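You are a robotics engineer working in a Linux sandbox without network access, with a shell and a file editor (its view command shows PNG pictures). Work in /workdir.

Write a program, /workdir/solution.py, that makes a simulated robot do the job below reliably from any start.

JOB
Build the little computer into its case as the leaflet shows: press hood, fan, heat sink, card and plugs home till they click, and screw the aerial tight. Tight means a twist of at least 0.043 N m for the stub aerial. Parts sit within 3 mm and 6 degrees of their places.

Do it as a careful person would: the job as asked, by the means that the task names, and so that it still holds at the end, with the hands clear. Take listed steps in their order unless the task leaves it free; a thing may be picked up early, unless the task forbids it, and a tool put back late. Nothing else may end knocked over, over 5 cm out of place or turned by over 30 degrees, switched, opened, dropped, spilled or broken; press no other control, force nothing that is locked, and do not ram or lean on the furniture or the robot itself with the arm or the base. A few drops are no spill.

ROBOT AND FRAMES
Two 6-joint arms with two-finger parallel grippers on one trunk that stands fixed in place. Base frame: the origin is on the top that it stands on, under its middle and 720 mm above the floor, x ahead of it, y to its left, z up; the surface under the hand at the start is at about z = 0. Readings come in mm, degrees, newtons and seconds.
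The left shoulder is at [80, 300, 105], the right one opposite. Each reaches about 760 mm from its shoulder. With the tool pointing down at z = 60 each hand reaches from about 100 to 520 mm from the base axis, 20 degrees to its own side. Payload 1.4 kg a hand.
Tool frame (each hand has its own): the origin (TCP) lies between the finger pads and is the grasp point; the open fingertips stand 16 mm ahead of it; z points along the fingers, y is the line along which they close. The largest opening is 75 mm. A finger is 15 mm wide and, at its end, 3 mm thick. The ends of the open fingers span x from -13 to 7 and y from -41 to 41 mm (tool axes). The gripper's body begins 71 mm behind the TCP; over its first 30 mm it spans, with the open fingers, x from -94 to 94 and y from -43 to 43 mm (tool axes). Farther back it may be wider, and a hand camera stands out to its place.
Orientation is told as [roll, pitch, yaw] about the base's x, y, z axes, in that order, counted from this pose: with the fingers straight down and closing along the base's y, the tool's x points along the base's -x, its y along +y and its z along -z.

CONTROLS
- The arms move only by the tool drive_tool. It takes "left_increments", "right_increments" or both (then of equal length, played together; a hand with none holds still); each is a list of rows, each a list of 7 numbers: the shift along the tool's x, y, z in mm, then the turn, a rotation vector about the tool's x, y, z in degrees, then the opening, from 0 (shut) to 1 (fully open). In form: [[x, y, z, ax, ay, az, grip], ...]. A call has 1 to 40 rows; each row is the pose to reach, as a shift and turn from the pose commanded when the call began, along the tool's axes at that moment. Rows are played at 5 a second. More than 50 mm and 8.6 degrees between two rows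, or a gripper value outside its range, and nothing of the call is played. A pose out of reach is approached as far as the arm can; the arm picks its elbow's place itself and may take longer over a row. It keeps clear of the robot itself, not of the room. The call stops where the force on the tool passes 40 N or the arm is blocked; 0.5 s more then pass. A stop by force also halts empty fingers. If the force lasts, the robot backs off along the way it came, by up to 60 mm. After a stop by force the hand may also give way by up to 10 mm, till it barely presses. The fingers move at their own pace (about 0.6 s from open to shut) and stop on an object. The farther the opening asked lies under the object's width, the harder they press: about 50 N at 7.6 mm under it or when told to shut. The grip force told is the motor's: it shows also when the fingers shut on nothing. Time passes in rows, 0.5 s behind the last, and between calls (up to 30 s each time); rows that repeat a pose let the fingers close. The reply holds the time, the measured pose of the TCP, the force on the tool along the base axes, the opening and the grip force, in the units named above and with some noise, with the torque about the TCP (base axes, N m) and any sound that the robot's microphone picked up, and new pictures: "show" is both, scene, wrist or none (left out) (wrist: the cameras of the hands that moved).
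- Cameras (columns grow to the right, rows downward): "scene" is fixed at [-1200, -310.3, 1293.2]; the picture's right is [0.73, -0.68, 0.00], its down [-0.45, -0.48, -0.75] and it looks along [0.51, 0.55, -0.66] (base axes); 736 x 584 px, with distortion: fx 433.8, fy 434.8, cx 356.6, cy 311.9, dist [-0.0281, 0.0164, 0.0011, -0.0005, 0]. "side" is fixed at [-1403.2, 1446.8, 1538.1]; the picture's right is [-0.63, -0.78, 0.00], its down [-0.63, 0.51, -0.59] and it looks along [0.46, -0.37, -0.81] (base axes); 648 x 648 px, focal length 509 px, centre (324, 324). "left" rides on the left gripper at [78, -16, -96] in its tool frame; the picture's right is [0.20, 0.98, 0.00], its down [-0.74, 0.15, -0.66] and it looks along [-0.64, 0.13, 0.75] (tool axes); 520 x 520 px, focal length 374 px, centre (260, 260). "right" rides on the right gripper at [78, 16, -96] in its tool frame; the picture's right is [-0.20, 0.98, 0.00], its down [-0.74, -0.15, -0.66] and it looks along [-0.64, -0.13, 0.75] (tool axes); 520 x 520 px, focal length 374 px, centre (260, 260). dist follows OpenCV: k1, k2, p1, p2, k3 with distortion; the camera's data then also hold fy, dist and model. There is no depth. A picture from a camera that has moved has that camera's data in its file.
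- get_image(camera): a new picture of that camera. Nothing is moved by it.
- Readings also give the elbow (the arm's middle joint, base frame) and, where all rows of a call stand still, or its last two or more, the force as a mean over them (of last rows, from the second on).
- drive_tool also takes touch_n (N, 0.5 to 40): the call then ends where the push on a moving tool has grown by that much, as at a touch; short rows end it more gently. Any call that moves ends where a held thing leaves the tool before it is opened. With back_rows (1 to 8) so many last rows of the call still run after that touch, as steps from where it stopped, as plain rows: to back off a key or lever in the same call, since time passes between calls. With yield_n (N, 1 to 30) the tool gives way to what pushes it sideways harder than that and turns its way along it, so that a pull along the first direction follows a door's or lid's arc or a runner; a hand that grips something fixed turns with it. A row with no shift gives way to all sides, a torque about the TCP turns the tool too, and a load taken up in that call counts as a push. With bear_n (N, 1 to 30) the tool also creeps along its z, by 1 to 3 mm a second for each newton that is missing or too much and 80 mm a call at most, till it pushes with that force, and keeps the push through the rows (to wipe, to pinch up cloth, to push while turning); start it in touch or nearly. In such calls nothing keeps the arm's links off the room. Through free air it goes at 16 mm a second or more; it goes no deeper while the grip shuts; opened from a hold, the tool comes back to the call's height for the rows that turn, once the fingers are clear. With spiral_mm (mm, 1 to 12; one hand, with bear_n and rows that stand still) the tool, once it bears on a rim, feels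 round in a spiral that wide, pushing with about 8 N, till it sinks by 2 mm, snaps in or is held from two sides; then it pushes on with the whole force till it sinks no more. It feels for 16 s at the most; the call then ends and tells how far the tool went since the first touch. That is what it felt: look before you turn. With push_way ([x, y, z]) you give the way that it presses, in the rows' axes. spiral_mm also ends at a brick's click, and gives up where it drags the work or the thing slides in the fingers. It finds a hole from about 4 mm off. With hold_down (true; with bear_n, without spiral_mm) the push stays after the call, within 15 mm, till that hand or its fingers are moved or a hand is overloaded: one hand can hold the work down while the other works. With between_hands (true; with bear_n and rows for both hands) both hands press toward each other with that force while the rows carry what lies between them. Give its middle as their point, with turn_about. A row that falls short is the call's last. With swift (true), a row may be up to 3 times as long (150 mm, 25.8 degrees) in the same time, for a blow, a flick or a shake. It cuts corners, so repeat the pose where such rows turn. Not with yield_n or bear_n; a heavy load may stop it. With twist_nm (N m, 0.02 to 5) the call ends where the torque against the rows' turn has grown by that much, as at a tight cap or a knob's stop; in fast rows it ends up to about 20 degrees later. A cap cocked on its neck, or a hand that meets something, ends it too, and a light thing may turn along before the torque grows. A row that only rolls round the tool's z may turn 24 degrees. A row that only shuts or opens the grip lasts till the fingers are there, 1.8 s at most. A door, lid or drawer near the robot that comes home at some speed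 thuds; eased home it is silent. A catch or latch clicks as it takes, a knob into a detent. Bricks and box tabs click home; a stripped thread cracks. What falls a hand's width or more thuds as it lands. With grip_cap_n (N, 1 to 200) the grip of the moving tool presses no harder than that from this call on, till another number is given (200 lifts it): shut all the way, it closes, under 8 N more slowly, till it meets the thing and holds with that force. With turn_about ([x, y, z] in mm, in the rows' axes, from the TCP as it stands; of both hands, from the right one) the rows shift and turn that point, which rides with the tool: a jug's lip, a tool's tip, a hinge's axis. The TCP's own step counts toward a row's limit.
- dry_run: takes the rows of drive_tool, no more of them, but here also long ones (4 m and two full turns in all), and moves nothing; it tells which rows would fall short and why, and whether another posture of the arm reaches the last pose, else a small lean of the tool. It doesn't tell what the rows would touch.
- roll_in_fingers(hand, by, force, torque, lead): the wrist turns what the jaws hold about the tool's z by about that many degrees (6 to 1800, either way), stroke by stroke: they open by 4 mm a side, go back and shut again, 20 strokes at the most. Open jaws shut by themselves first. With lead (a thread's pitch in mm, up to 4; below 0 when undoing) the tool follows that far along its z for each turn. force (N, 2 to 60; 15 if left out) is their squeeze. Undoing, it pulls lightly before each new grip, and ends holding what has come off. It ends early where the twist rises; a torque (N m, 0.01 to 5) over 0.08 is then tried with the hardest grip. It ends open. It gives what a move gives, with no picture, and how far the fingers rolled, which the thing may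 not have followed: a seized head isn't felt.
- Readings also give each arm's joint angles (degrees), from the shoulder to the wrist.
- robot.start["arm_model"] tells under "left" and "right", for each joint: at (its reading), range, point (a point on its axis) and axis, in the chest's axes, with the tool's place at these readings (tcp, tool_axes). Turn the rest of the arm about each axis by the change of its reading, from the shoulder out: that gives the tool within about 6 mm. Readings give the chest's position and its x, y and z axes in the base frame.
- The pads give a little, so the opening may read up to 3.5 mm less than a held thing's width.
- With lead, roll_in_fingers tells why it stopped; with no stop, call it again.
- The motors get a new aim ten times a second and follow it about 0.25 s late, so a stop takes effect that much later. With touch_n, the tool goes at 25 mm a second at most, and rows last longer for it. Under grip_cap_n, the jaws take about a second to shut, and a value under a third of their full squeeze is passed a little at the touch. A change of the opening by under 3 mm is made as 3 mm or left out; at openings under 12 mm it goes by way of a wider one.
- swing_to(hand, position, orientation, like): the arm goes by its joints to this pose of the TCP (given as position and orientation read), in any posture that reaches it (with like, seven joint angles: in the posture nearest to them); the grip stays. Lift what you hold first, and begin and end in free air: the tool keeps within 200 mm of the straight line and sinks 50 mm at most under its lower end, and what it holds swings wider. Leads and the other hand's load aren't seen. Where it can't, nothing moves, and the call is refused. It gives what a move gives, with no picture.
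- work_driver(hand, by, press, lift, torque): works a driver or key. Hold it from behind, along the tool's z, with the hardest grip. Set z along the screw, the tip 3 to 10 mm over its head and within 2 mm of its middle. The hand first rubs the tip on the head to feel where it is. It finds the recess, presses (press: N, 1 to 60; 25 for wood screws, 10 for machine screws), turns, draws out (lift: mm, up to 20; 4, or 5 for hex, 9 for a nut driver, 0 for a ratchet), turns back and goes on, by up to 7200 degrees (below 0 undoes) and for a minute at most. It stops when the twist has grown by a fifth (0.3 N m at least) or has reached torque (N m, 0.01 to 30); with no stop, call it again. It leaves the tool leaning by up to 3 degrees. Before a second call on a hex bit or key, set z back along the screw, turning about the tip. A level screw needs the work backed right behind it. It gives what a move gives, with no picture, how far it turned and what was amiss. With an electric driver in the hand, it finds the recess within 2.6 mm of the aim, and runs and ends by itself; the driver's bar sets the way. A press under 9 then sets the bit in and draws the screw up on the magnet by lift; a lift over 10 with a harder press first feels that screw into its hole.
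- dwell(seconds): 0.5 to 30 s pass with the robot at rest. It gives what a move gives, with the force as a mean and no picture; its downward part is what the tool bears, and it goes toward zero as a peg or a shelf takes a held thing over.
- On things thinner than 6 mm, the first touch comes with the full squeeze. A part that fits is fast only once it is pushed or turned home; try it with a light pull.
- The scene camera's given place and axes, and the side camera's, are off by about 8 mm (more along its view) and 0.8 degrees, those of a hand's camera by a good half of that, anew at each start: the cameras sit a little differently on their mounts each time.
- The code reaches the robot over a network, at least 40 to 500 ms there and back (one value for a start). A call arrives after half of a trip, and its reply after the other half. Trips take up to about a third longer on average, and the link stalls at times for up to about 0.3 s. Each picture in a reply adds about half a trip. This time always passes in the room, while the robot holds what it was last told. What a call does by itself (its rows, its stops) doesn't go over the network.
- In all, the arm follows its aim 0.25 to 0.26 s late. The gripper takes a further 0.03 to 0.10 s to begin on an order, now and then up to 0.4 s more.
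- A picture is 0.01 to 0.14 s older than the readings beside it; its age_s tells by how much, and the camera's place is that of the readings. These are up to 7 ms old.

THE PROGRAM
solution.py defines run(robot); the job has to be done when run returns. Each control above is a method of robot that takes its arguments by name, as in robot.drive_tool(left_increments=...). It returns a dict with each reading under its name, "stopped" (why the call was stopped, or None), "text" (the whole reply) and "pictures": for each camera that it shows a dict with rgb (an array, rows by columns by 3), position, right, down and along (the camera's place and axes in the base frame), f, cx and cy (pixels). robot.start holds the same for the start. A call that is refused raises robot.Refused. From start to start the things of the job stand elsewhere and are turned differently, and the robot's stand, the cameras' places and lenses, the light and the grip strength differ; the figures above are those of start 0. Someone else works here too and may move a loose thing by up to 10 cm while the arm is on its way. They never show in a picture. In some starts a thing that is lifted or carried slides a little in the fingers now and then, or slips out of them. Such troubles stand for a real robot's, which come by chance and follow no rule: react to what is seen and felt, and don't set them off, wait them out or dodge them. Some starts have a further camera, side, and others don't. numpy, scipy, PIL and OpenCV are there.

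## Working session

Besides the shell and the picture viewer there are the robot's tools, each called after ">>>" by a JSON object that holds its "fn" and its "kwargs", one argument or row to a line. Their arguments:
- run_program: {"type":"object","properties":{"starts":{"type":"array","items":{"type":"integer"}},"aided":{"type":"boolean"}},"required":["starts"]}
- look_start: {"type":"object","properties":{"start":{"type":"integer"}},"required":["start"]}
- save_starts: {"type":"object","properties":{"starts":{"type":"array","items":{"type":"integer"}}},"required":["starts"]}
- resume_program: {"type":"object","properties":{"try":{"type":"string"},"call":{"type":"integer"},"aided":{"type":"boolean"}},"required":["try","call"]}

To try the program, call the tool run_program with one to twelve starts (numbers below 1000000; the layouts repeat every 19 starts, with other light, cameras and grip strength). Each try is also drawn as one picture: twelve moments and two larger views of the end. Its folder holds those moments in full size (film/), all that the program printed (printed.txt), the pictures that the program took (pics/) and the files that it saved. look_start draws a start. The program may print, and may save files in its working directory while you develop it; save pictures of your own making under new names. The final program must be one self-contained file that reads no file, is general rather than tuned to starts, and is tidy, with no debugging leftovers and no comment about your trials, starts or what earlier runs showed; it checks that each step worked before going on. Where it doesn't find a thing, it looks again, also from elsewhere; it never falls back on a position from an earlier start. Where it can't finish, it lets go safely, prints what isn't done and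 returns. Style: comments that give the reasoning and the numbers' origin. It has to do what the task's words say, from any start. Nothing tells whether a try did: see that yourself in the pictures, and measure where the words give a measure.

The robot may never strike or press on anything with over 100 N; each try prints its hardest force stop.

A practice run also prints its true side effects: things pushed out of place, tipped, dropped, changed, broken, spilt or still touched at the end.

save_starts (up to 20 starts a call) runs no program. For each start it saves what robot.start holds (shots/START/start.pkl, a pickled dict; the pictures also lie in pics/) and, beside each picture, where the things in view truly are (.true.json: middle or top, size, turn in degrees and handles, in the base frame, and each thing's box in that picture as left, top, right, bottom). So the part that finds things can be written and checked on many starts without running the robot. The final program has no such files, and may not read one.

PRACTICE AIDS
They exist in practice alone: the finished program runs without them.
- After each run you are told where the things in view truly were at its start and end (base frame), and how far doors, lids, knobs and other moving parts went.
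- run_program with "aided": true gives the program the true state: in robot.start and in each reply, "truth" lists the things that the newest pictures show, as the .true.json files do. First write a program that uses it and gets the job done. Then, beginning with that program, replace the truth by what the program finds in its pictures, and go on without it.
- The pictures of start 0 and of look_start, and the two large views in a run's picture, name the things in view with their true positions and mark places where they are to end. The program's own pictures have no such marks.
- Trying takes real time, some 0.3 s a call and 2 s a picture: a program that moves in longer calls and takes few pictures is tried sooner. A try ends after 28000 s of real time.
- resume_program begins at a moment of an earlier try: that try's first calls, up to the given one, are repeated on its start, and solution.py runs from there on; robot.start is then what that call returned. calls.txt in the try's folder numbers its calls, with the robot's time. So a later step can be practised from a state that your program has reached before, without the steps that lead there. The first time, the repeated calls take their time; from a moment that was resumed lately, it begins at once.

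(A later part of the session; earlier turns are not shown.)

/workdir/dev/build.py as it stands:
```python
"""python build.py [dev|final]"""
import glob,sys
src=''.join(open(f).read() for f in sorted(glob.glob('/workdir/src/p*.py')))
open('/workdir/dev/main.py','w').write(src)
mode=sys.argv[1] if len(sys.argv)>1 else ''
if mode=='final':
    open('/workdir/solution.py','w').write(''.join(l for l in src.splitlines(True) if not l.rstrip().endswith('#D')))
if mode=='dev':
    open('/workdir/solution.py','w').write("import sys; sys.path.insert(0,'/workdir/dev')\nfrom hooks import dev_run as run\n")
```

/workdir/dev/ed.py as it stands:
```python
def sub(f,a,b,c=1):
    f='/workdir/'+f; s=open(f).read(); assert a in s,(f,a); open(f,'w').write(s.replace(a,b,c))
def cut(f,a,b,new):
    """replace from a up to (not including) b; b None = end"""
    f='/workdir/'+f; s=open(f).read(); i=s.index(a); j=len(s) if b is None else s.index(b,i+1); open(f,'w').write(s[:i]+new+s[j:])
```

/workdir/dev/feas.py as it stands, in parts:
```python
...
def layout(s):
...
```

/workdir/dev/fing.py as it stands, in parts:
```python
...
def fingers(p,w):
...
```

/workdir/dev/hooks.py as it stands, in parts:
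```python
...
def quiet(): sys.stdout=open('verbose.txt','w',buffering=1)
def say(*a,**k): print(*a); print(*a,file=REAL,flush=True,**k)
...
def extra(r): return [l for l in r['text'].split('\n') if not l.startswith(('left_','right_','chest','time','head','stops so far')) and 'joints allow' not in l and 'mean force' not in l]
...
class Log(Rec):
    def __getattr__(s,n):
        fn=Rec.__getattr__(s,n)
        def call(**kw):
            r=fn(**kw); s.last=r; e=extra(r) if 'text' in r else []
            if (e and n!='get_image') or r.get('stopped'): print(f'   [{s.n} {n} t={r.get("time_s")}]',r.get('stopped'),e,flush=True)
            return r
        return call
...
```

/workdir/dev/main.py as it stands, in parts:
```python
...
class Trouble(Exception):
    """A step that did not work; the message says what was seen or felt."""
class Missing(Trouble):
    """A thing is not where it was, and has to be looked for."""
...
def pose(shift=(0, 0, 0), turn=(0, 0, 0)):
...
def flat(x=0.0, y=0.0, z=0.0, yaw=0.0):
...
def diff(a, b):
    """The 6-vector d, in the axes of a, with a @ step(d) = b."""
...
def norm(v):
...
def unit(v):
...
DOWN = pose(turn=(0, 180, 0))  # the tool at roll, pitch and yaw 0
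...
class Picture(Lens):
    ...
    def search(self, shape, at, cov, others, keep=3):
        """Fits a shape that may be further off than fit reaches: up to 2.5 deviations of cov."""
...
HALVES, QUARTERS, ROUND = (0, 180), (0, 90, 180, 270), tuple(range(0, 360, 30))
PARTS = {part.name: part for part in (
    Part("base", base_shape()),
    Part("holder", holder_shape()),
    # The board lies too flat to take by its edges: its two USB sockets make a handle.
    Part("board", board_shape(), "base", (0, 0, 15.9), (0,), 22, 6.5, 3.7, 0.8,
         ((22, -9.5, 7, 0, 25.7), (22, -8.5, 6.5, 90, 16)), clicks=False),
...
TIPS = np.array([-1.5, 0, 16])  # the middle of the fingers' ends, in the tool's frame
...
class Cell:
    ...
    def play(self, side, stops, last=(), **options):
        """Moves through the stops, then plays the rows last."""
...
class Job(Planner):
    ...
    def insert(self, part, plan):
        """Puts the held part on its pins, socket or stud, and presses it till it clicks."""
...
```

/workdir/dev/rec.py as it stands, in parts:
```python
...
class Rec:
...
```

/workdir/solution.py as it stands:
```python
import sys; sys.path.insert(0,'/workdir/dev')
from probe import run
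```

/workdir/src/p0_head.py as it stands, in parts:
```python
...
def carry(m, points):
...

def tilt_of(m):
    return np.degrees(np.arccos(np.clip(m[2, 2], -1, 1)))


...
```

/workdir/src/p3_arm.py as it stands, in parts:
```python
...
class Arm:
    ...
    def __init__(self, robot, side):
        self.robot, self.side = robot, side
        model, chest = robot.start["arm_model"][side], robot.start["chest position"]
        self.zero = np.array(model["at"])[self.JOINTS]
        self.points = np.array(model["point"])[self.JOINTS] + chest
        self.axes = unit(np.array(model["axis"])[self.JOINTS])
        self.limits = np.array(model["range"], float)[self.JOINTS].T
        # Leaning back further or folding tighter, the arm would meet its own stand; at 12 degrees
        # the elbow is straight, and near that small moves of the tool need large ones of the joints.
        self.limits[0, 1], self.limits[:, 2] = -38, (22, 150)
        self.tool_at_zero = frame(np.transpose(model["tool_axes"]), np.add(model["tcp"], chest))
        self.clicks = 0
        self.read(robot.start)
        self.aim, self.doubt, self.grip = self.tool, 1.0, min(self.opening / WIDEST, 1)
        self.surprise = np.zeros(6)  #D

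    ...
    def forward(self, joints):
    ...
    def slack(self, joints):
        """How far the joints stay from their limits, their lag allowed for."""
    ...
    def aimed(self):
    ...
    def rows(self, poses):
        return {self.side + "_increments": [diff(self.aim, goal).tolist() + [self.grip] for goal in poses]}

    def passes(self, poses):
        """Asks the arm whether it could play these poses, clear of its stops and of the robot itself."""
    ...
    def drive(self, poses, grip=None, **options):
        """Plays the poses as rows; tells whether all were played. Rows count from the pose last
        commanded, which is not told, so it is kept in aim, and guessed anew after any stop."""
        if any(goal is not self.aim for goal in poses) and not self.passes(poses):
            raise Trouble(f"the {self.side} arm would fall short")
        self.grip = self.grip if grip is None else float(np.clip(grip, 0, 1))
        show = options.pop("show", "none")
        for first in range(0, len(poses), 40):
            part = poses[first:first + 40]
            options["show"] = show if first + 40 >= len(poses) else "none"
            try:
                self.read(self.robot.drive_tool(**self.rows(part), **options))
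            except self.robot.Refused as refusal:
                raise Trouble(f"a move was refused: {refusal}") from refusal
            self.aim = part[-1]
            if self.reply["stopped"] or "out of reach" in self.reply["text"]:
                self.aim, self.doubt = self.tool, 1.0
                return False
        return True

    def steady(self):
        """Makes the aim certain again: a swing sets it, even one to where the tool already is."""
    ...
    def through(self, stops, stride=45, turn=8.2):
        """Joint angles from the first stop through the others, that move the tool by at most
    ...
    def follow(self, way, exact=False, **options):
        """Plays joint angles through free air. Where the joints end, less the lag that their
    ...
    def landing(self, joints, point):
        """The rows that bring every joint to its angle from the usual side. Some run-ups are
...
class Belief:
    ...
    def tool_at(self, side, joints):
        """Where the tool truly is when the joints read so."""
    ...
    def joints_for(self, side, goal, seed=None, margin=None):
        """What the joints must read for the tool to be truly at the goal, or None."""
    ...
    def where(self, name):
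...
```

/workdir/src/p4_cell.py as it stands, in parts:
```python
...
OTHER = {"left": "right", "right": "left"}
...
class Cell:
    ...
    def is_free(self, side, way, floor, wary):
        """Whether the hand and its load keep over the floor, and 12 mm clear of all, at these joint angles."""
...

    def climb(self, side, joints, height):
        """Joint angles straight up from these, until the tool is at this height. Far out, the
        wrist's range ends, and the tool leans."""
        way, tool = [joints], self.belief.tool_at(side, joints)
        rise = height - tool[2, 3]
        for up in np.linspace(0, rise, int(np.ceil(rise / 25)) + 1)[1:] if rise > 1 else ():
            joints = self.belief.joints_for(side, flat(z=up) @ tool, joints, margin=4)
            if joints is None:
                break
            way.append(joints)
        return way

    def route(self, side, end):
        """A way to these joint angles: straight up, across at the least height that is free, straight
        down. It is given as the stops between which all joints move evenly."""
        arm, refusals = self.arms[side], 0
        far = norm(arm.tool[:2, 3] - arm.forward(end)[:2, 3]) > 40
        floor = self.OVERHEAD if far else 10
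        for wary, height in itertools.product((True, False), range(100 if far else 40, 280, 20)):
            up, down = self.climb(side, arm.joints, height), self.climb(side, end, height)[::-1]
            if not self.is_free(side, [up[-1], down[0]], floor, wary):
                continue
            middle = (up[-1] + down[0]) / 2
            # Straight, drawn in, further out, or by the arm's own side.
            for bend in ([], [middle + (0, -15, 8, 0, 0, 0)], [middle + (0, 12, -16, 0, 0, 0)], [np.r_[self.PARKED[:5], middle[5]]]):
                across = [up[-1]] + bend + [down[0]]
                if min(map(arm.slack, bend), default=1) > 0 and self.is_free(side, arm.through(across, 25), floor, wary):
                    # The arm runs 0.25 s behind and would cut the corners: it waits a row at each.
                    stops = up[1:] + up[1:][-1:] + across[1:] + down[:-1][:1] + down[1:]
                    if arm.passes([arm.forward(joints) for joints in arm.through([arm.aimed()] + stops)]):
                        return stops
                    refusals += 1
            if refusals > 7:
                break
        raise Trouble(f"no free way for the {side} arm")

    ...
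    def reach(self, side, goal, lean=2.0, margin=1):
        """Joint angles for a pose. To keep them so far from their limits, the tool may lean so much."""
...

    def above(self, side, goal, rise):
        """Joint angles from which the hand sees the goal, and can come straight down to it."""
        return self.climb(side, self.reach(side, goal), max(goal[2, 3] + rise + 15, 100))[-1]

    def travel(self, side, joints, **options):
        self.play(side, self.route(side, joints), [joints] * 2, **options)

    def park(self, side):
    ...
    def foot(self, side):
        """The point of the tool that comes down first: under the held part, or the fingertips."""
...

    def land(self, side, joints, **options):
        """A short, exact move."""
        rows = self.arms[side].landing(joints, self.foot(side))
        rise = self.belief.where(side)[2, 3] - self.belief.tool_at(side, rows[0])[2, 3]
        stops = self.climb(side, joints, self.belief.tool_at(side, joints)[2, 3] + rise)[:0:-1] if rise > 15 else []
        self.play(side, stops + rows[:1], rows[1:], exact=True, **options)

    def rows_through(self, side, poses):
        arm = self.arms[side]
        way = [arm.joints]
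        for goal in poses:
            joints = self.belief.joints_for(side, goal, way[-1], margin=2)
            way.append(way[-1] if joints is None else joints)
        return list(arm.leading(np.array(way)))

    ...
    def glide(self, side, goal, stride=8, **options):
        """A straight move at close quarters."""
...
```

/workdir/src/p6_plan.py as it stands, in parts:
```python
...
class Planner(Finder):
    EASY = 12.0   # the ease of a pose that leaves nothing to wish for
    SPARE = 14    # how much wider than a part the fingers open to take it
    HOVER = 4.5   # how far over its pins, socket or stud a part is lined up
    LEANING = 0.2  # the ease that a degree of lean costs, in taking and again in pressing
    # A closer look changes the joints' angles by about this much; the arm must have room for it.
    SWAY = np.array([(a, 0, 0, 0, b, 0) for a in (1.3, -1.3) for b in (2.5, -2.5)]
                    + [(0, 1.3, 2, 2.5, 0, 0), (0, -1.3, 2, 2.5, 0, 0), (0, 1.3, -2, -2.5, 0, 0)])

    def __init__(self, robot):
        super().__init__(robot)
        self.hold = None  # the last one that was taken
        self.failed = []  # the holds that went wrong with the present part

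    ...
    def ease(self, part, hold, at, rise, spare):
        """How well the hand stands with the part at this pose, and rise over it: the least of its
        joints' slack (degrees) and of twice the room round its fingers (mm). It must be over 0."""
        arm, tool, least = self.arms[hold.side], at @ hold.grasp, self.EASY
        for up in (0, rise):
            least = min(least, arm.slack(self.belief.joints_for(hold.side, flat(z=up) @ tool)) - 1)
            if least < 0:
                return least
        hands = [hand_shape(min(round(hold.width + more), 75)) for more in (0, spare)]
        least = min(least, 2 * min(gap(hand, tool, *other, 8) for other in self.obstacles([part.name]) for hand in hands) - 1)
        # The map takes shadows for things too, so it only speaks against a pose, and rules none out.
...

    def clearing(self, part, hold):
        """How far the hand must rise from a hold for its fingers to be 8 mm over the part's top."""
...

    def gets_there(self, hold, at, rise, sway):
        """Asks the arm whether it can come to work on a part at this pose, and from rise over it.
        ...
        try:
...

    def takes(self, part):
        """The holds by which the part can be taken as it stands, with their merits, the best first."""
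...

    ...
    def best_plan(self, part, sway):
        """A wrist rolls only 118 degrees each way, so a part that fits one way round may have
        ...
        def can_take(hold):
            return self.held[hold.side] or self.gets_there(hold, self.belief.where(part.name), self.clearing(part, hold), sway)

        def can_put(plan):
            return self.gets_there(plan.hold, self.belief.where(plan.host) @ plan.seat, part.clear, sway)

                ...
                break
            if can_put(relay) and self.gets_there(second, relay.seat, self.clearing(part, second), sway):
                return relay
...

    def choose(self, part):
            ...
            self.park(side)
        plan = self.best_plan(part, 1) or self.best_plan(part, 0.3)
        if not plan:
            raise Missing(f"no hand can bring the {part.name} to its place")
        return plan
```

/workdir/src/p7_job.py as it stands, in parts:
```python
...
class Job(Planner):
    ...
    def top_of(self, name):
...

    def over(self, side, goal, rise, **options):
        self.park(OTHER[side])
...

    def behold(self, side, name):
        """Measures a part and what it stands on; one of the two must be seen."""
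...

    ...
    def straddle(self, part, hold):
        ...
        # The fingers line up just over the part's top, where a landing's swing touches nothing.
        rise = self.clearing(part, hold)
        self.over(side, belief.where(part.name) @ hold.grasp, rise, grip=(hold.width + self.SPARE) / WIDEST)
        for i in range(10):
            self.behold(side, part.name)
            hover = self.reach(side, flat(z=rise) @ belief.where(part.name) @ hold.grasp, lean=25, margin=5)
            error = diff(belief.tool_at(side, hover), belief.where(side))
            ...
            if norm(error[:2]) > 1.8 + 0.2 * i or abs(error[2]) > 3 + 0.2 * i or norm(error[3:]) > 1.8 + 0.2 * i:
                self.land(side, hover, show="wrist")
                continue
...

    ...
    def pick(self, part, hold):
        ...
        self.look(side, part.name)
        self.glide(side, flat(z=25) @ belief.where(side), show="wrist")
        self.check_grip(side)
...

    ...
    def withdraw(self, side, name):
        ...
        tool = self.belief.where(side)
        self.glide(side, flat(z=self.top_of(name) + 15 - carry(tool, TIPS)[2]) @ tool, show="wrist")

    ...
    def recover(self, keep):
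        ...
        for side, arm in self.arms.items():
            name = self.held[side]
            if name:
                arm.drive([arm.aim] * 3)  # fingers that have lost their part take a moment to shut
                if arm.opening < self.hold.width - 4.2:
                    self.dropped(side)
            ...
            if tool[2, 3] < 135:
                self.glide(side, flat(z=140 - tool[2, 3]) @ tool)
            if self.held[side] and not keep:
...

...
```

```bash
cd /workdir/dev; cat > _e.py <<'E'
from ed import *
f='src/p3_arm.py'
sub(f,'''        return {self.side + "_increments": [diff(self.aim, goal).tolist() + [self.grip] for goal in poses]}
''','''        rows = [np.zeros(6)]
        for goal in poses:
            row = diff(self.aim, goal)
            # Beyond half a turn, the rotation vector must go on growing and not flip round.
            row[3:] = min(row[3:], row[3:] - 360 * unit(row[3:]), key=lambda turn: norm(turn - rows[-1][3:]))
            rows.append(row)
        return {self.side + "_increments": [row.tolist() + [self.grip] for row in rows[1:]]}
''')
E
python _e.py; python build.py; cat > probe2.py <<'E'
import sys,time,re; sys.path.insert(0,'/workdir/dev')
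from hooks import *
from feas import layout
CASES=[(12,'board'),(12,'card'),(3,'heat sink'),(0,'board'),(13,'heat sink'),(13,'card')]
def run(robot):
    quiet(); robot=Log(robot); job=Job(robot)
    for side in job.arms: job.play(side,[job.PARKED]*3)
    for a in job.arms.values(): a.limits[1,3]=86.5; a.steady(); a.limits[1,2]=160; a.limits[0,1]=-60
    odd=int(os.getcwd()[-1])%2
    if odd:
        a=job.arms['left']
        for q in ([-15,-20,105,75,90,110],[60,-20,105,75,90,-110],[-15,-20,105,75,90,110]):
            way=a.through([a.aimed(),np.array(q,float)]); say(len(way),a.passes([a.forward(x) for x in way]),a.rows([a.forward(x) for x in way])['left_increments'][-1][3:6])
            try: a.follow(way+way[-1:]*2); say(a.joints,extra(a.reply))
            except Trouble as t: say(t)
        for q in ([-15,-20,105,75,90,-100],[60,-20,105,75,90,100],[-15,-20,105,75,90,-100],job.PARKED):
            way=a.through([a.aimed(),np.array(q,float)]); say(len(way),a.passes([a.forward(x) for x in way]),a.rows([a.forward(x) for x in way])['left_increments'][-1][3:6])
            try: a.follow(way+way[-1:]*2); say(a.joints,extra(a.reply))
            except Trouble as t: say(t)
        a.steady()
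    for s,n in CASES[odd::2]:
        lay=layout(s); part=PARTS[n]; at=flat(*lay[n][:2],0,lay[n][2]); say('CASE',s,n,lay[n])
        for side,(x,y,z,yaw,width),flip in itertools.product(job.arms,part.holds,HALVES):
          arm=job.arms[side]
          for skew in (0,-25,25):
            line=''
            for lean in (-45,-35,-28,-20,-10,0,10,20,28,35,45):
                goal=at@flat(x,y,z+6.3*abs(np.sin(np.radians(lean))),yaw+flip+skew)@DOWN@pose(turn=(0,lean,0))@pose(-TIPS)
                q=job.belief.joints_for(side,goal)
                if arm.slack(q)<0: continue
                qs=[q]
                for d in range(10,101,10):
                    q2=job.belief.joints_for(side,goal@pose((0,0,-d)),qs[0],margin=3); qs.insert(0,qs[0] if q2 is None else q2)
                for d in range(5,31,5):
                    q2=job.belief.joints_for(side,goal@pose((0,0,d)),qs[-1],margin=1); qs.append(qs[-1] if q2 is None else q2)
                pre=arm.through([arm.aimed(),qs[0]],150,25)
                t=robot.dry_run(**arm.rows([arm.forward(q) for q in pre+qs[1:]]))['text']
                m=re.search(r'fall short: row ([\d, ]+) \(row (\d+): (.*?);',t)
                if not m: line+=f' {lean}:OK'
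                else:
                    k=int(m[2])-len(pre); d=-100+10*k if k<=10 else 5*(k-10)
                    if d>-30: line+=f' {lean}:{d}{"B" if "body" in m[3] else "O" if "other" in m[3] else "J"}'
            if line: say('  ',side[0],width,flip,'skew',skew,line)
E
echo "import sys; sys.path.insert(0,'/workdir/dev')
from probe2 import run" > ../solution.py
```

```text
(no output)
```

>>> {"fn": "run_program", "kwargs": {
  "starts": [0,1],
  "aided": true
}}

```text
start 0: the program ran to its end; ended at 138 s after 382 calls; force stops 0; side effects: none; picture: runs/023_start0/film.png
truly, at the start (base frame, mm): case base middle [347.0, 18.0, 12.0], turned -91.0 degrees; computer board middle [77.0, 140.0, 9.0], turned 129.0 degrees; heat sink middle [415.0, 247.0, 9.0], turned -121.0 degrees; servo card middle [214.0, 29.0, 13.0], turned 20.0 degrees; case hood middle [297.0, 203.0, 22.0], turned 93.0 degrees; cooling fan middle [159.0, -54.0, 8.0], turned -70.0 degrees; stub aerial middle [311.0, -218.0, 58.0], turned -99.0 degrees; trackball receiver middle [272.0, -209.0, 37.0], turned -99.0 degrees; memory stick middle [281.0, -154.0, 41.0], turned -99.0 degrees; wrist rest middle [307.0, 430.0, 12.0], turned 0.0 degrees; plug holder middle [296.0, -185.0, 11.0], turned -99.0 degrees; small dish middle [232.0, 345.0, 11.0], turned -90.0 degrees; trackball ball middle [221.0, -330.0, 25.0], turned 10.0 degrees; small dish middle [221.0, -330.0, 11.0], turned -92.0 degrees; leaflet middle [533.0, -109.0, 118.0], turned -90.0 degrees; key cap middle [347.0, 520.0, 8.0], turned -90.0 degrees
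truly, at the end (base frame, mm): case base middle [347.0, 18.0, 12.0], turned -91.0 degrees; computer board middle [77.0, 140.0, 9.0], turned 129.0 degrees; heat sink middle [415.0, 247.0, 9.0], turned -121.0 degrees; servo card middle [214.0, 29.0, 13.0], turned 20.0 degrees; case hood middle [297.0, 203.0, 22.0], turned 93.0 degrees; cooling fan middle [159.0, -54.0, 8.0], turned -70.0 degrees; stub aerial middle [311.0, -218.0, 58.0], turned -99.0 degrees; trackball receiver middle [272.0, -209.0, 37.0], turned -99.0 degrees; memory stick middle [281.0, -154.0, 41.0], turned -99.0 degrees; trackball ball middle [221.0, -330.0, 25.0], turned 10.0 degrees; small dish middle [232.0, 345.0, 11.0], turned -90.0 degrees; small dish middle [221.0, -330.0, 11.0], turned -92.0 degrees; wrist rest middle [307.0, 430.0, 12.0], turned 0.0 degrees; plug holder middle [296.0, -185.0, 11.0], turned -99.0 degrees; key cap middle [347.0, 520.0, 8.0], turned -90.0 degrees; switch board middle [222.0, 545.0, 7.0], turned -90.0 degrees
CASE 12 board (34.0, 153.0, 120.0)
   l 25.7 180 skew -25  10:OK 20:0B
   l 16 0 skew 0  0:20B 10:OK
   r 25.7 0 skew 0  -45:-20B
   r 25.7 0 skew -25  -28:-20B -20:-10B
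   r 16 0 skew 0  0:0B 10:OK
   r 16 180 skew 0  -28:0B -20:-10B
   r 16 180 skew -25  -28:-20B
   r 16 180 skew 25  -20:20B
CASE 3 heat sink (133.0, -240.0, 24.0)
   l 22 0 skew 0  35:OK 45:OK
   l 22 180 skew 25  -45:0B -35:-10B -28:-10B
   r 22 0 skew 0  20:0B 28:25B 35:OK 45:OK
   r 22 0 skew -25  10:OK 20:OK 28:OK 35:OK 45:OK
   r 22 0 skew 25  20:-20B 28:0B 35:15B 45:OK
   r 22 180 skew 25  35:OK 45:OK
CASE 13 heat sink (89.0, -3.0, -131.0)
   l 22 0 skew 0  -45:15B -35:5B -28:0B -20:-20B
   l 22 0 skew -25  -45:OK -35:30B -28:15B -20:0B
   l 22 0 skew 25  -45:-10B -35:-20B -28:-20B
   l 22 180 skew 0  20:OK 28:OK 35:OK 45:OK
   l 22 180 skew -25  -20:OK -10:OK 0:OK 10:OK 20:OK 28:OK 35:OK 45:OK
   l 22 0 skew 0  -10:OK 0:30B 10:OK 20:OK 28:OK
   l 22 0 skew -25  20:0B
   l 22 0 skew 25  10:20B 20:OK 28:OK 35:OK 45:OK
   l 22 180 skew 25  -20:15B
   r 22 180 skew 0  0:0B 10:OK 20:OK 28:OK
   r 22 180 skew -25  -20:5B 10:20B 20:OK 28:OK 35:OK
   r 22 0 skew 0  10:OK 20:OK 28:OK 35:OK 45:OK
   r 22 0 skew 25  -28:15B -20:20B -10:20B 0:30B 10:OK 20:OK 28:OK 35:OK 45:OK
   r 22 180 skew 0  -45:25B -35:15B -28:5B -20:-10B
   r 22 180 skew -25  -45:0B -35:0B -28:-10B -20:-20B
   r 22 180 skew 25  -45:OK -35:OK -28:30B -20:15B -10:-10B

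start 1: the program ran to its end; ended at 106 s after 334 calls; force stops 0; side effects: none; picture: runs/023_start1/film.png
truly, at the start (base frame, mm): case base middle [288.0, -62.0, 12.0], turned -103.0 degrees; computer board middle [90.0, 26.0, 9.0], turned -87.0 degrees; heat sink middle [249.0, 114.0, 9.0], turned 117.0 degrees; servo card middle [148.0, -135.0, 13.0], turned 64.0 degrees; case hood middle [355.0, 101.0, 22.0], turned 152.0 degrees; cooling fan middle [166.0, -46.0, 8.0], turned -168.0 degrees; stub aerial middle [243.0, -259.0, 58.0], turned -104.0 degrees; memory stick middle [218.0, -193.0, 41.0], turned -104.0 degrees; trackball ball middle [354.0, -361.0, 25.0], turned 16.0 degrees; small dish middle [354.0, -361.0, 11.0], turned -86.0 degrees; wrist rest middle [307.0, 380.0, 12.0], turned 0.0 degrees; small dish middle [232.0, 295.0, 11.0], turned -90.0 degrees; key cap middle [347.0, 470.0, 8.0], turned -90.0 degrees; plug holder middle [231.0, -225.0, 11.0], turned -104.0 degrees; resin ball middle [427.0, 535.0, 33.0], turned -90.0 degrees; ball rest middle [427.0, 535.0, 6.0], turned -90.0 degrees
truly, at the end (base frame, mm): case base middle [288.0, -62.0, 12.0], turned -103.0 degrees; computer board middle [90.0, 26.0, 9.0], turned -87.0 degrees; heat sink middle [249.0, 114.0, 9.0], turned 117.0 degrees; servo card middle [148.0, -135.0, 13.0], turned 64.0 degrees; case hood middle [355.0, 101.0, 22.0], turned 152.0 degrees; cooling fan middle [166.0, -46.0, 8.0], turned -168.0 degrees; stub aerial middle [243.0, -259.0, 58.0], turned -104.0 degrees; memory stick middle [218.0, -193.0, 41.0], turned -104.0 degrees; wrist rest middle [307.0, 380.0, 12.0], turned 0.0 degrees; trackball ball middle [354.0,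 -361.0, 25.0], turned 16.0 degrees; small dish middle [232.0, 295.0, 11.0], turned -90.0 degrees; small dish middle [354.0, -361.0, 11.0], turned -86.0 degrees; plug holder middle [231.0, -225.0, 11.0], turned -104.0 degrees; key cap middle [347.0, 470.0, 8.0], turned -90.0 degrees; switch board middle [222.0, 495.0, 7.0], turned -90.0 degrees; key cap middle [347.0, 535.0, 8.0], turned -90.0 degrees
14 True [12.700614941887126, -9.642778330112497, -109.44179889969155]
[-14.82 -19.13 104.17  76.    89.32 109.05] []
36 True [101.50782108959146, -0.44756571035461, 269.4566065029319]
[  59.3   -20.06  104.6    75.37   89.4  -109.63] []
36 True [-102.41667825051866, 1.6871053154800222, -268.95730450077303]
[-13.78 -19.4  104.54  75.31  90.71 109.88] []
26 True [1.1002639035491666, -0.4527513246671441, 209.823284854724]
[-14.15 -19.5  104.56  75.34  90.67 -98.88] []
17 True [29.73815051319933, 0.10605078689650284, -126.13243649086002]
[ 59.64 -20.2  104.72  75.36  89.51  99.48] []
17 True [-30.67167901142574, -0.18102949946893646, 126.01588192582483]
[-14.09 -19.66 104.69  75.24  90.9  -98.79] []
13 True [12.499422911704485, 9.522048189400802, -99.32107004449223]
[-14.65 -11.22 104.66  79.15  90.41  -0.64] []
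CASE 12 card (149.0, -291.0, 51.0)
   l 4.7 180 skew 0  -45:-20O
   r 4.7 0 skew 0  20:-20B 28:-10B 35:0B 45:20B
   r 4.7 0 skew -25  28:-10B 35:5B 45:30B
   r 4.7 0 skew 25  28:-20B 35:0B 45:5B
   r 33 180 skew 0  10:OK 20:OK 28:OK 35:OK 45:OK
   r 33 180 skew -25  28:-10B 35:OK 45:OK
   r 33 180 skew 25  10:-10B 20:5B 28:25B 35:OK 45:OK
CASE 0 board (77.0, 140.0, 129.0)
   l 25.7 180 skew 0  0:OK 10:OK 20:OK 28:OK 35:OK 45:OK
   l 25.7 180 skew -25  0:-10B 10:OK 20:OK 28:-20B
   l 25.7 180 skew 25  28:-20B 35:0B 45:OK
   l 16 0 skew 25  10:0B
   r 25.7 0 skew 0  -45:20B -35:10B -28:5B -20:0B
   r 25.7 0 skew -25  -45:OK -35:OK -28:OK -20:30B
   r 25.7 0 skew 25  -45:0B -35:-10B -28:-20B
   r 25.7 180 skew 25  28:-20B 35:-10B 45:5B
   r 16 180 skew 0  -35:-20B -28:-20B
CASE 13 card (146.0, 258.0, -12.0)
   l 4.7 0 skew 0  10:-20B 20:0B 28:25B 35:OK 45:OK
   l 4.7 0 skew -25  20:-20B 28:0B 35:15B 45:OK
   l 4.7 0 skew 25  0:30B 10:OK 20:OK 28:OK 35:OK 45:OK
   l 33 0 skew -25  35:OK 45:OK
   l 33 180 skew 25  20:-20B 28:-10B 35:-10B 45:0B
   r 4.7 0 skew -25  28:OK 35:OK 45:OK
   r 4.7 180 skew -25  -45:25B
   r 33 0 skew 25  -45:0B -35:-20O
```

```bash
cd /workdir/dev; cat > _e.py <<'E'
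from ed import *
f='src/p3_arm.py'
sub(f,'''        # Leaning back further or folding tighter, the arm would meet its own stand; at 12 degrees
        # the elbow is straight, and near that small moves of the tool need large ones of the joints.
        self.limits[0, 1], self.limits[:, 2] = -38, (22, 150)
''','''        # Leaning back further or folding tighter, the arm would meet its own stand; at 12 degrees
        # the elbow is straight, and near that small moves of the tool need large ones of the joints.
        self.limits[0, 1], self.limits[:, 2], self.limits[1, 3] = -55, (22, 158), 86.5
''')
f='src/p0_head.py'
sub(f,'''def tilt_of(m):
    return np.degrees(np.arccos(np.clip(m[2, 2], -1, 1)))
''','''def raised(tool, rise, slant=False):
    """The tool so much higher: straight over where it is, or with slant back along its fingers."""
    return pose(rise * tool[:3, 2] / min(tool[2, 2], -0.5) if slant else (0, 0, rise)) @ tool
''')
f='src/p4_cell.py'
cut(f,'    def climb(self','    def route(','''    def climb(self, side, joints, height, slant=False):
        """Joint angles up from these, until the tool is at this height. Far out, the wrist's
        range ends, and the tool leans."""
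        way, tool = [joints], self.belief.tool_at(side, joints)
        rise = height - tool[2, 3]
        for up in np.linspace(0, rise, int(np.ceil(rise / 25)) + 1)[1:] if rise > 1 else ():
            joints = self.belief.joints_for(side, raised(tool, up, slant), joints, margin=4)
            if joints is None:
                break
            way.append(joints)
        return way

    def leg(self, side, joints, height):
        """The climb at either end of a route. A hand leans to get into a tight or far place,
        and best leaves it along its fingers, where nothing is in the way of that."""
        if self.belief.tool_at(side, joints)[2, 2] > -0.99:
            way = self.climb(side, joints, height, slant=True)
            if self.is_free(side, way[1:], 0, True):
                return way
        return self.climb(side, joints, height)

''')
sub(f,'up, down = self.climb(side, arm.joints, height), self.climb(side, end, height)[::-1]','up, down = self.leg(side, arm.joints, height), self.leg(side, end, height)[::-1]')
sub(f,'''A way to these joint angles: straight up, across at the least height that is free, straight
        down. It is given''','''A way to these joint angles: up, across at the least height that is free, and down.
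        It is given''')
cut(f,'    def above(self','    def travel(','''    def above(self, side, goal, rise, slant):
        """Joint angles from which the hand sees the goal, and can come down to it."""
        return self.climb(side, self.reach(side, goal), max(goal[2, 3] + rise + 15, 100), slant)[-1]

''')
cut(f,'    def land(self','    def rows_through(','''    def land(self, side, joints, **options):
        """A short, exact move; or a plain one, where the robot itself leaves no room for the run-up."""
        arm = self.arms[side]
        rows = arm.landing(joints, self.foot(side))
        if not arm.passes([arm.forward(q) for q in rows]):
            return self.glide(side, self.belief.tool_at(side, joints), **options)
        rise = self.belief.where(side)[2, 3] - self.belief.tool_at(side, rows[0])[2, 3]
        slant = not self.held[side]
        stops = self.climb(side, joints, self.belief.tool_at(side, joints)[2, 3] + rise, slant)[:0:-1] if rise > 15 else []
        self.play(side, stops + rows[:1], rows[1:], exact=True, **options)

''')
sub(f,'''        slant = not self.held[side]
''','')
sub(f,'def land(self, side, joints, **options):','def land(self, side, joints, slant=False, **options):')
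f='src/p6_plan.py'
cut(f,'    def gets_there(','    def takes(','''    def gets_there(self, hold, at, rise, slant, sway):
        """Asks the arm whether it can come to work on a part at this pose, and from rise over it.
        Only the arm knows how near it comes to its own stand, the mast and the other arm."""
        side, arm, goal = hold.side, self.arms[hold.side], at @ hold.grasp

        def passes(stops, way=()):
            return arm.passes([arm.forward(q) for q in arm.through([arm.aimed()] + stops, 150, 25) + list(way)])

        try:
            top, hover = self.above(side, goal, rise, slant), self.reach(side, raised(goal, rise, slant), 25, 5)
            way = np.vstack([hover, hover + sway * self.SWAY, self.reach(side, goal) + sway * self.SWAY])
            way = np.clip(way, arm.limits[0] + 1, arm.limits[1] - 1)
            # A route takes long to find, so first the straight way is tried, if it is open.
            return (passes([top], way) or not passes([top])) and passes(self.route(side, top), way)
        except Trouble:
            return False

''')
sub(f,'''            return self.held[hold.side] or self.gets_there(hold, self.belief.where(part.name), self.clearing(part, hold), sway)''',
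'''            return self.held[hold.side] or self.gets_there(hold, self.belief.where(part.name), self.clearing(part, hold), self.is_loose(part), sway)''')
sub(f,'@ plan.seat, part.clear, sway)','@ plan.seat, part.clear, False, sway)')
sub(f,'self.clearing(part, second), sway)','self.clearing(part, second), True, sway)')
sub(f,'''    def clearing(self''','''    def is_loose(self, part):
        return self.belief.parent[part.name] == "table"

    def clearing(self''')
sub(f,'''        for up in (0, rise):
            least = min(least, arm.slack(self.belief.joints_for(hold.side, flat(z=up) @ tool)) - 1)
            if least < 0:
                return least
''','''        for up in (rise, 0):
            joints = self.belief.joints_for(hold.side, raised(tool, up))
            least = min(least, arm.slack(joints) - 1)
            if least < 0:
                return least
        least = min(least, (158 - joints[2]) / 3)  # a tightly folded arm is near its own stand
''')
f='src/p7_job.py'
cut(f,'    def over(self','    def behold(','''    def over(self, side, goal, rise, slant=False, **options):
        self.park(OTHER[side])
        self.travel(side, self.above(side, goal, rise, slant), show="wrist", **options)

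''')
sub(f,'rise = self.clearing(part, hold)\n','rise, slant = self.clearing(part, hold), self.is_loose(part)\n')
sub(f,'@ hold.grasp, rise, grip=','@ hold.grasp, rise, slant, grip=')
sub(f,'flat(z=rise) @ belief.where(part.name) @ hold.grasp, lean=25','raised(belief.where(part.name) @ hold.grasp, rise, slant), lean=25')
sub(f,'self.land(side, hover, show="wrist")','self.land(side, hover, slant, show="wrist")')
sub(f,'self.glide(side, flat(z=25) @ belief.where(side), show="wrist")','self.glide(side, raised(belief.where(side), 25, self.origin.host == "table"), show="wrist")')
sub(f,'self.glide(side, flat(z=self.top_of(name) + 15 - carry(tool, TIPS)[2]) @ tool, show="wrist")','self.glide(side, raised(tool, self.top_of(name) + 15 - carry(tool, TIPS)[2], self.is_loose(PARTS[name])), show="wrist")')
E
python _e.py; python build.py; grep -n tilt_of ../src/*.py; sed -i "/t=time.time(); b=a.reply/c\        a.steady()" probe.py; sed -i "/say('dry'/d" probe.py;  echo "import sys; sys.path.insert(0,'/workdir/dev')
from probe import run" > ../solution.py; python feas.py 12
```

```text
12 base(183.0, 33.0, 178.0)  boar:l10 heat:l6 card:r6 hood:l12 fan:l7 aeri:r12 screw r160 rece:r9 stic:r6 9
```

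>>> {"fn": "run_program", "kwargs": {
  "starts": [0,1],
  "aided": true
}}

```text
start 0: the program ran to its end; ended at 480 s after 1034 calls; force stops 0; side effects: none; picture: runs/024_start0/film.png
truly, at the start (base frame, mm): case base middle [347.0, 18.0, 12.0], turned -91.0 degrees; computer board middle [77.0, 140.0, 9.0], turned 129.0 degrees; heat sink middle [415.0, 247.0, 9.0], turned -121.0 degrees; servo card middle [214.0, 29.0, 13.0], turned 20.0 degrees; case hood middle [297.0, 203.0, 22.0], turned 93.0 degrees; cooling fan middle [159.0, -54.0, 8.0], turned -70.0 degrees; stub aerial middle [311.0, -218.0, 58.0], turned -99.0 degrees; trackball receiver middle [272.0, -209.0, 37.0], turned -99.0 degrees; memory stick middle [281.0, -154.0, 41.0], turned -99.0 degrees; wrist rest middle [307.0, 430.0, 12.0], turned 0.0 degrees; plug holder middle [296.0, -185.0, 11.0], turned -99.0 degrees; small dish middle [232.0, 345.0, 11.0], turned -90.0 degrees; trackball ball middle [221.0, -330.0, 25.0], turned 10.0 degrees; small dish middle [221.0, -330.0, 11.0], turned -92.0 degrees; leaflet middle [533.0, -109.0, 118.0], turned -90.0 degrees; key cap middle [347.0, 520.0, 8.0], turned -90.0 degrees
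truly, at the end (base frame, mm): case base middle [347.0, 18.0, 12.0], turned -91.0 degrees; computer board middle [77.0, 140.0, 9.0], turned 129.0 degrees; heat sink middle [415.0, 247.0, 9.0], turned -121.0 degrees; servo card middle [214.0, 29.0, 13.0], turned 20.0 degrees; case hood middle [297.0, 203.0, 22.0], turned 93.0 degrees; cooling fan middle [159.0, -54.0, 8.0], turned -70.0 degrees; stub aerial middle [311.0, -218.0, 58.0], turned -99.0 degrees; trackball receiver middle [272.0, -209.0, 37.0], turned -99.0 degrees; memory stick middle [281.0, -154.0, 41.0], turned -99.0 degrees; trackball ball middle [221.0, -330.0, 25.0], turned 10.0 degrees; small dish middle [232.0, 345.0, 11.0], turned -90.0 degrees; small dish middle [221.0, -330.0, 11.0], turned -92.0 degrees; wrist rest middle [307.0, 430.0, 12.0], turned 0.0 degrees; plug holder middle [296.0, -185.0, 11.0], turned -99.0 degrees; key cap middle [347.0, 520.0, 8.0], turned -90.0 degrees; switch board middle [222.0, 545.0, 7.0], turned -90.0 degrees
0  boar:l10!T[120. 112.](156) boar:r11(6) heat:l6(6) card:l10(6) hood:l9(6) fan:l7(6) aeri:r7L10(6) screw r80 rece:r-5L20(6) stic:r4L20(6) 80
2  boar:r8L10(10) heat:l6(8) card:r7(6) hood:l12(6) fan:r6(6) aeri:r6L10(6) screw l160 rece:l0(6) stic:l6L10(6) 30
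4  boar:l12(6) heat:l6(6) card:l11(6) hood:l12(6) fan:l7(6) aeri:r12(6) screw r160 rece:r11(6) stic:r12(6) 28
6  boar:l12(6) heat:l6(6) card:l11(6) hood:l12(6) fan:l7(10) aeri:r4L20(6) screw l160 rece:r-5L20(6) stic:r4L20(6) 27
8  boar:l12(6) heat:l6(6) card:l11(6) hood:l12(6) fan:l6!(58) aeri:r12(6) screw r160 rece:r11(6) stic:r7(6) 49
10  boar:l12(6) heat:l6(6) card:r4L28T[ 240. -252.](68) card:r11(6) hood:l12(6) fan:r7(6) aeri:r12(6) screw r160 rece:r8(6) stic:r6L10(6) 47
12  boar:l7!L10(161) heat:l6(6) card:r7!L10T[ 240. -291.](68) card:r11(6) hood:l12(6) fan:l7(6) aeri:r12(6) screw r160 rece:r9(6) stic:r6L10(6) 137
14  boar:l11(8) heat:l6(6) card:l11(6) hood:l12(6) fan:l7(6) aeri:r8L10(6) screw l160 rece:r3(6) stic:r6L10(6) 26
16  boar:r12(6) heat:l6(6) card:r9(6) hood:l10T[210. 105.](27) hood:r10(6) fan:r6(6) aeri:r8L10(6) screw r160 rece:r-5L20(16) stic:l7L10(6) 70
18  boar:l12(6) heat:r6(6) card:r11(6) hood:l7L10(6) fan:r7(6) aeri:r12(6) screw r160 rece:r11(6) stic:r8(6) 21

start 1: the program ran to its end; ended at 301 s after 1056 calls; force stops 0; side effects: none; picture: runs/024_start1/film.png
truly, at the start (base frame, mm): case base middle [288.0, -62.0, 12.0], turned -103.0 degrees; computer board middle [90.0, 26.0, 9.0], turned -87.0 degrees; heat sink middle [249.0, 114.0, 9.0], turned 117.0 degrees; servo card middle [148.0, -135.0, 13.0], turned 64.0 degrees; case hood middle [355.0, 101.0, 22.0], turned 152.0 degrees; cooling fan middle [166.0, -46.0, 8.0], turned -168.0 degrees; stub aerial middle [243.0, -259.0, 58.0], turned -104.0 degrees; memory stick middle [218.0, -193.0, 41.0], turned -104.0 degrees; trackball ball middle [354.0, -361.0, 25.0], turned 16.0 degrees; small dish middle [354.0, -361.0, 11.0], turned -86.0 degrees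; wrist rest middle [307.0, 380.0, 12.0], turned 0.0 degrees; small dish middle [232.0, 295.0, 11.0], turned -90.0 degrees; key cap middle [347.0, 470.0, 8.0], turned -90.0 degrees; plug holder middle [231.0, -225.0, 11.0], turned -104.0 degrees; resin ball middle [427.0, 535.0, 33.0], turned -90.0 degrees; ball rest middle [427.0, 535.0, 6.0], turned -90.0 degrees
truly, at the end (base frame, mm): case base middle [288.0, -62.0, 12.0], turned -103.0 degrees; computer board middle [90.0, 26.0, 9.0], turned -87.0 degrees; heat sink middle [249.0, 114.0, 9.0], turned 117.0 degrees; servo card middle [148.0, -135.0, 13.0], turned 64.0 degrees; case hood middle [355.0, 101.0, 22.0], turned 152.0 degrees; cooling fan middle [166.0, -46.0, 8.0], turned -168.0 degrees; stub aerial middle [243.0, -259.0, 58.0], turned -104.0 degrees; memory stick middle [218.0, -193.0, 41.0], turned -104.0 degrees; wrist rest middle [307.0, 380.0, 12.0], turned 0.0 degrees; trackball ball middle [354.0, -361.0, 25.0], turned 16.0 degrees; small dish middle [232.0, 295.0, 11.0], turned -90.0 degrees; small dish middle [354.0, -361.0, 11.0], turned -86.0 degrees; plug holder middle [231.0, -225.0, 11.0], turned -104.0 degrees; key cap middle [347.0, 470.0, 8.0], turned -90.0 degrees; switch board middle [222.0, 495.0, 7.0], turned -90.0 degrees; key cap middle [347.0, 535.0, 8.0], turned -90.0 degrees
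1  boar:l8L20T[120.  71.](54) boar:r12(6) heat:l6(6) card:r11(6) hood:l11T[330.  71.](27) hood:r11(6) fan:r7(6) aeri:r12(6) screw r160 rece:r3L20(6) stic:r6L10(6) 38
3  boar:r11(6) heat:r-4!L28T[ 120. -119.](94) heat:r6(6) card:r11(6) hood:l11T[270.  91.](27) hood:r11(6) fan:r7(6) aeri:r8(6) screw r160 rece:r8(6) stic:r6L10(6) 69
5  boar:r12(6) heat:r2L10(12) card:r3L20(12) hood:r7L10(6) fan:r6(8) aeri:r12(6) screw r160 rece:r11(6) stic:r12(6) 25
7  boar:r8L10(6) heat:l6(6) card:l11(6) hood:l12T[330. 234.](33) hood:l12(6) fan:r7T[ 240. -156.](33) fan:l7(6) aeri:r8L10(6) screw l160 rece:r2L10(6) stic:l4L20(6) 45
9  boar:l11(6) heat:l0L28T[120. 113.](32) heat:r6(6) card:r11(6) hood:l12(6) fan:r0L35T[ 300. -104.](123) fan:l7(6) aeri:r12(6) screw r160 rece:r-5L20(6) stic:l4(6) 86
11  boar:l6L10(6) heat:r6(6) card:r11(6) hood:l6L10(6) fan:r7(6) aeri:r11(6) screw r160 rece:r-4L20(6) stic:r4L20(6) 29
13  boar:l12T[120. 116.](61) boar:l12(6) heat:r4!L10T[180.  26.](42) heat:l6(6) card:l5L28T[240. 266.](51) card:l11(6) hood:l12(6) fan:l7(6) aeri:l12(6) screw l160 rece:r3L10(6) stic:l4L20(6) 70
15  boar:r12(6) heat:r6(6) card:r11(6) hood:r12(6) fan:r7(6) aeri:r12(6) screw r160 rece:r-5L20(6) stic:r3(6) 22
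17  boar:l12(6) heat:l6(6) card:l11(6) hood:l12T[450. 309.](27) hood:l12(6) fan:l7(6) aeri:r6L10(6) screw l160 rece:r-2L10(6) stic:r4L20(6) 29
```

```bash
cd /workdir/dev; cat > _e.py <<'E'
from ed import *
f='src/p6_plan.py'
sub(f,'''        plan = self.best_plan(part, 1) or self.best_plan(part, 0.3)
        if not plan:
            raise Missing(f"no hand can bring the {part.name} to its place")
        return plan
''','''        for sway in (0.7, 0.35, 0.1):
            plan = self.best_plan(part, sway)
            if plan:
                print("SWAY", sway)  #D
                return plan
        raise Missing(f"no hand can bring the {part.name} to its place")
''')
sub(f,"# A closer look changes the joints' angles by about this much; the arm must have room for it.","# A closer look may change the joints' angles by up to this much; the arm should have room for most of it.")
f='src/p7_job.py'
sub(f,'''            name = self.held[side]
            if name:
                arm.drive(''','''            name = self.held[side]
            arm.steady()
            if name:
                arm.drive(''')
sub(f,'self.glide(side, flat(z=140 - tool[2, 3]) @ tool)','self.play(side, self.leg(side, arm.joints, 140))')
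f='dev/hooks.py'
sub(f,"if (e and n!='get_image') or r.get('stopped')","if (e and n not in('get_image','dry_run')) or r.get('stopped')")
sub(f,"fn=Rec.__getattr__(s,n)\n        def call(**kw):\n            r=fn(**kw); s.last=r;","fn=Rec.__getattr__(s,n)\n        def call(**kw):\n            r=fn(**kw); s.last=r if 'time_s' in r else getattr(s,'last',r); s.dry=r['text'] if n=='dry_run' else s.__dict__.get('dry');")
sub(f,"getattr(s,'last',r)","s.__dict__.get('last',r)")
f='src/p3_arm.py'
sub(f,'''            raise Trouble(f"the {self.side} arm would fall short")''','''            print("   DRY", self.robot.dry)  #D
            raise Trouble(f"the {self.side} arm would fall short")''')
E
python _e.py; python build.py dev; free -m
```

```text
               total        used        free      shared  buff/cache   available
Mem:            3987         370        3441          13         405        3617
Swap:              0           0           0
```

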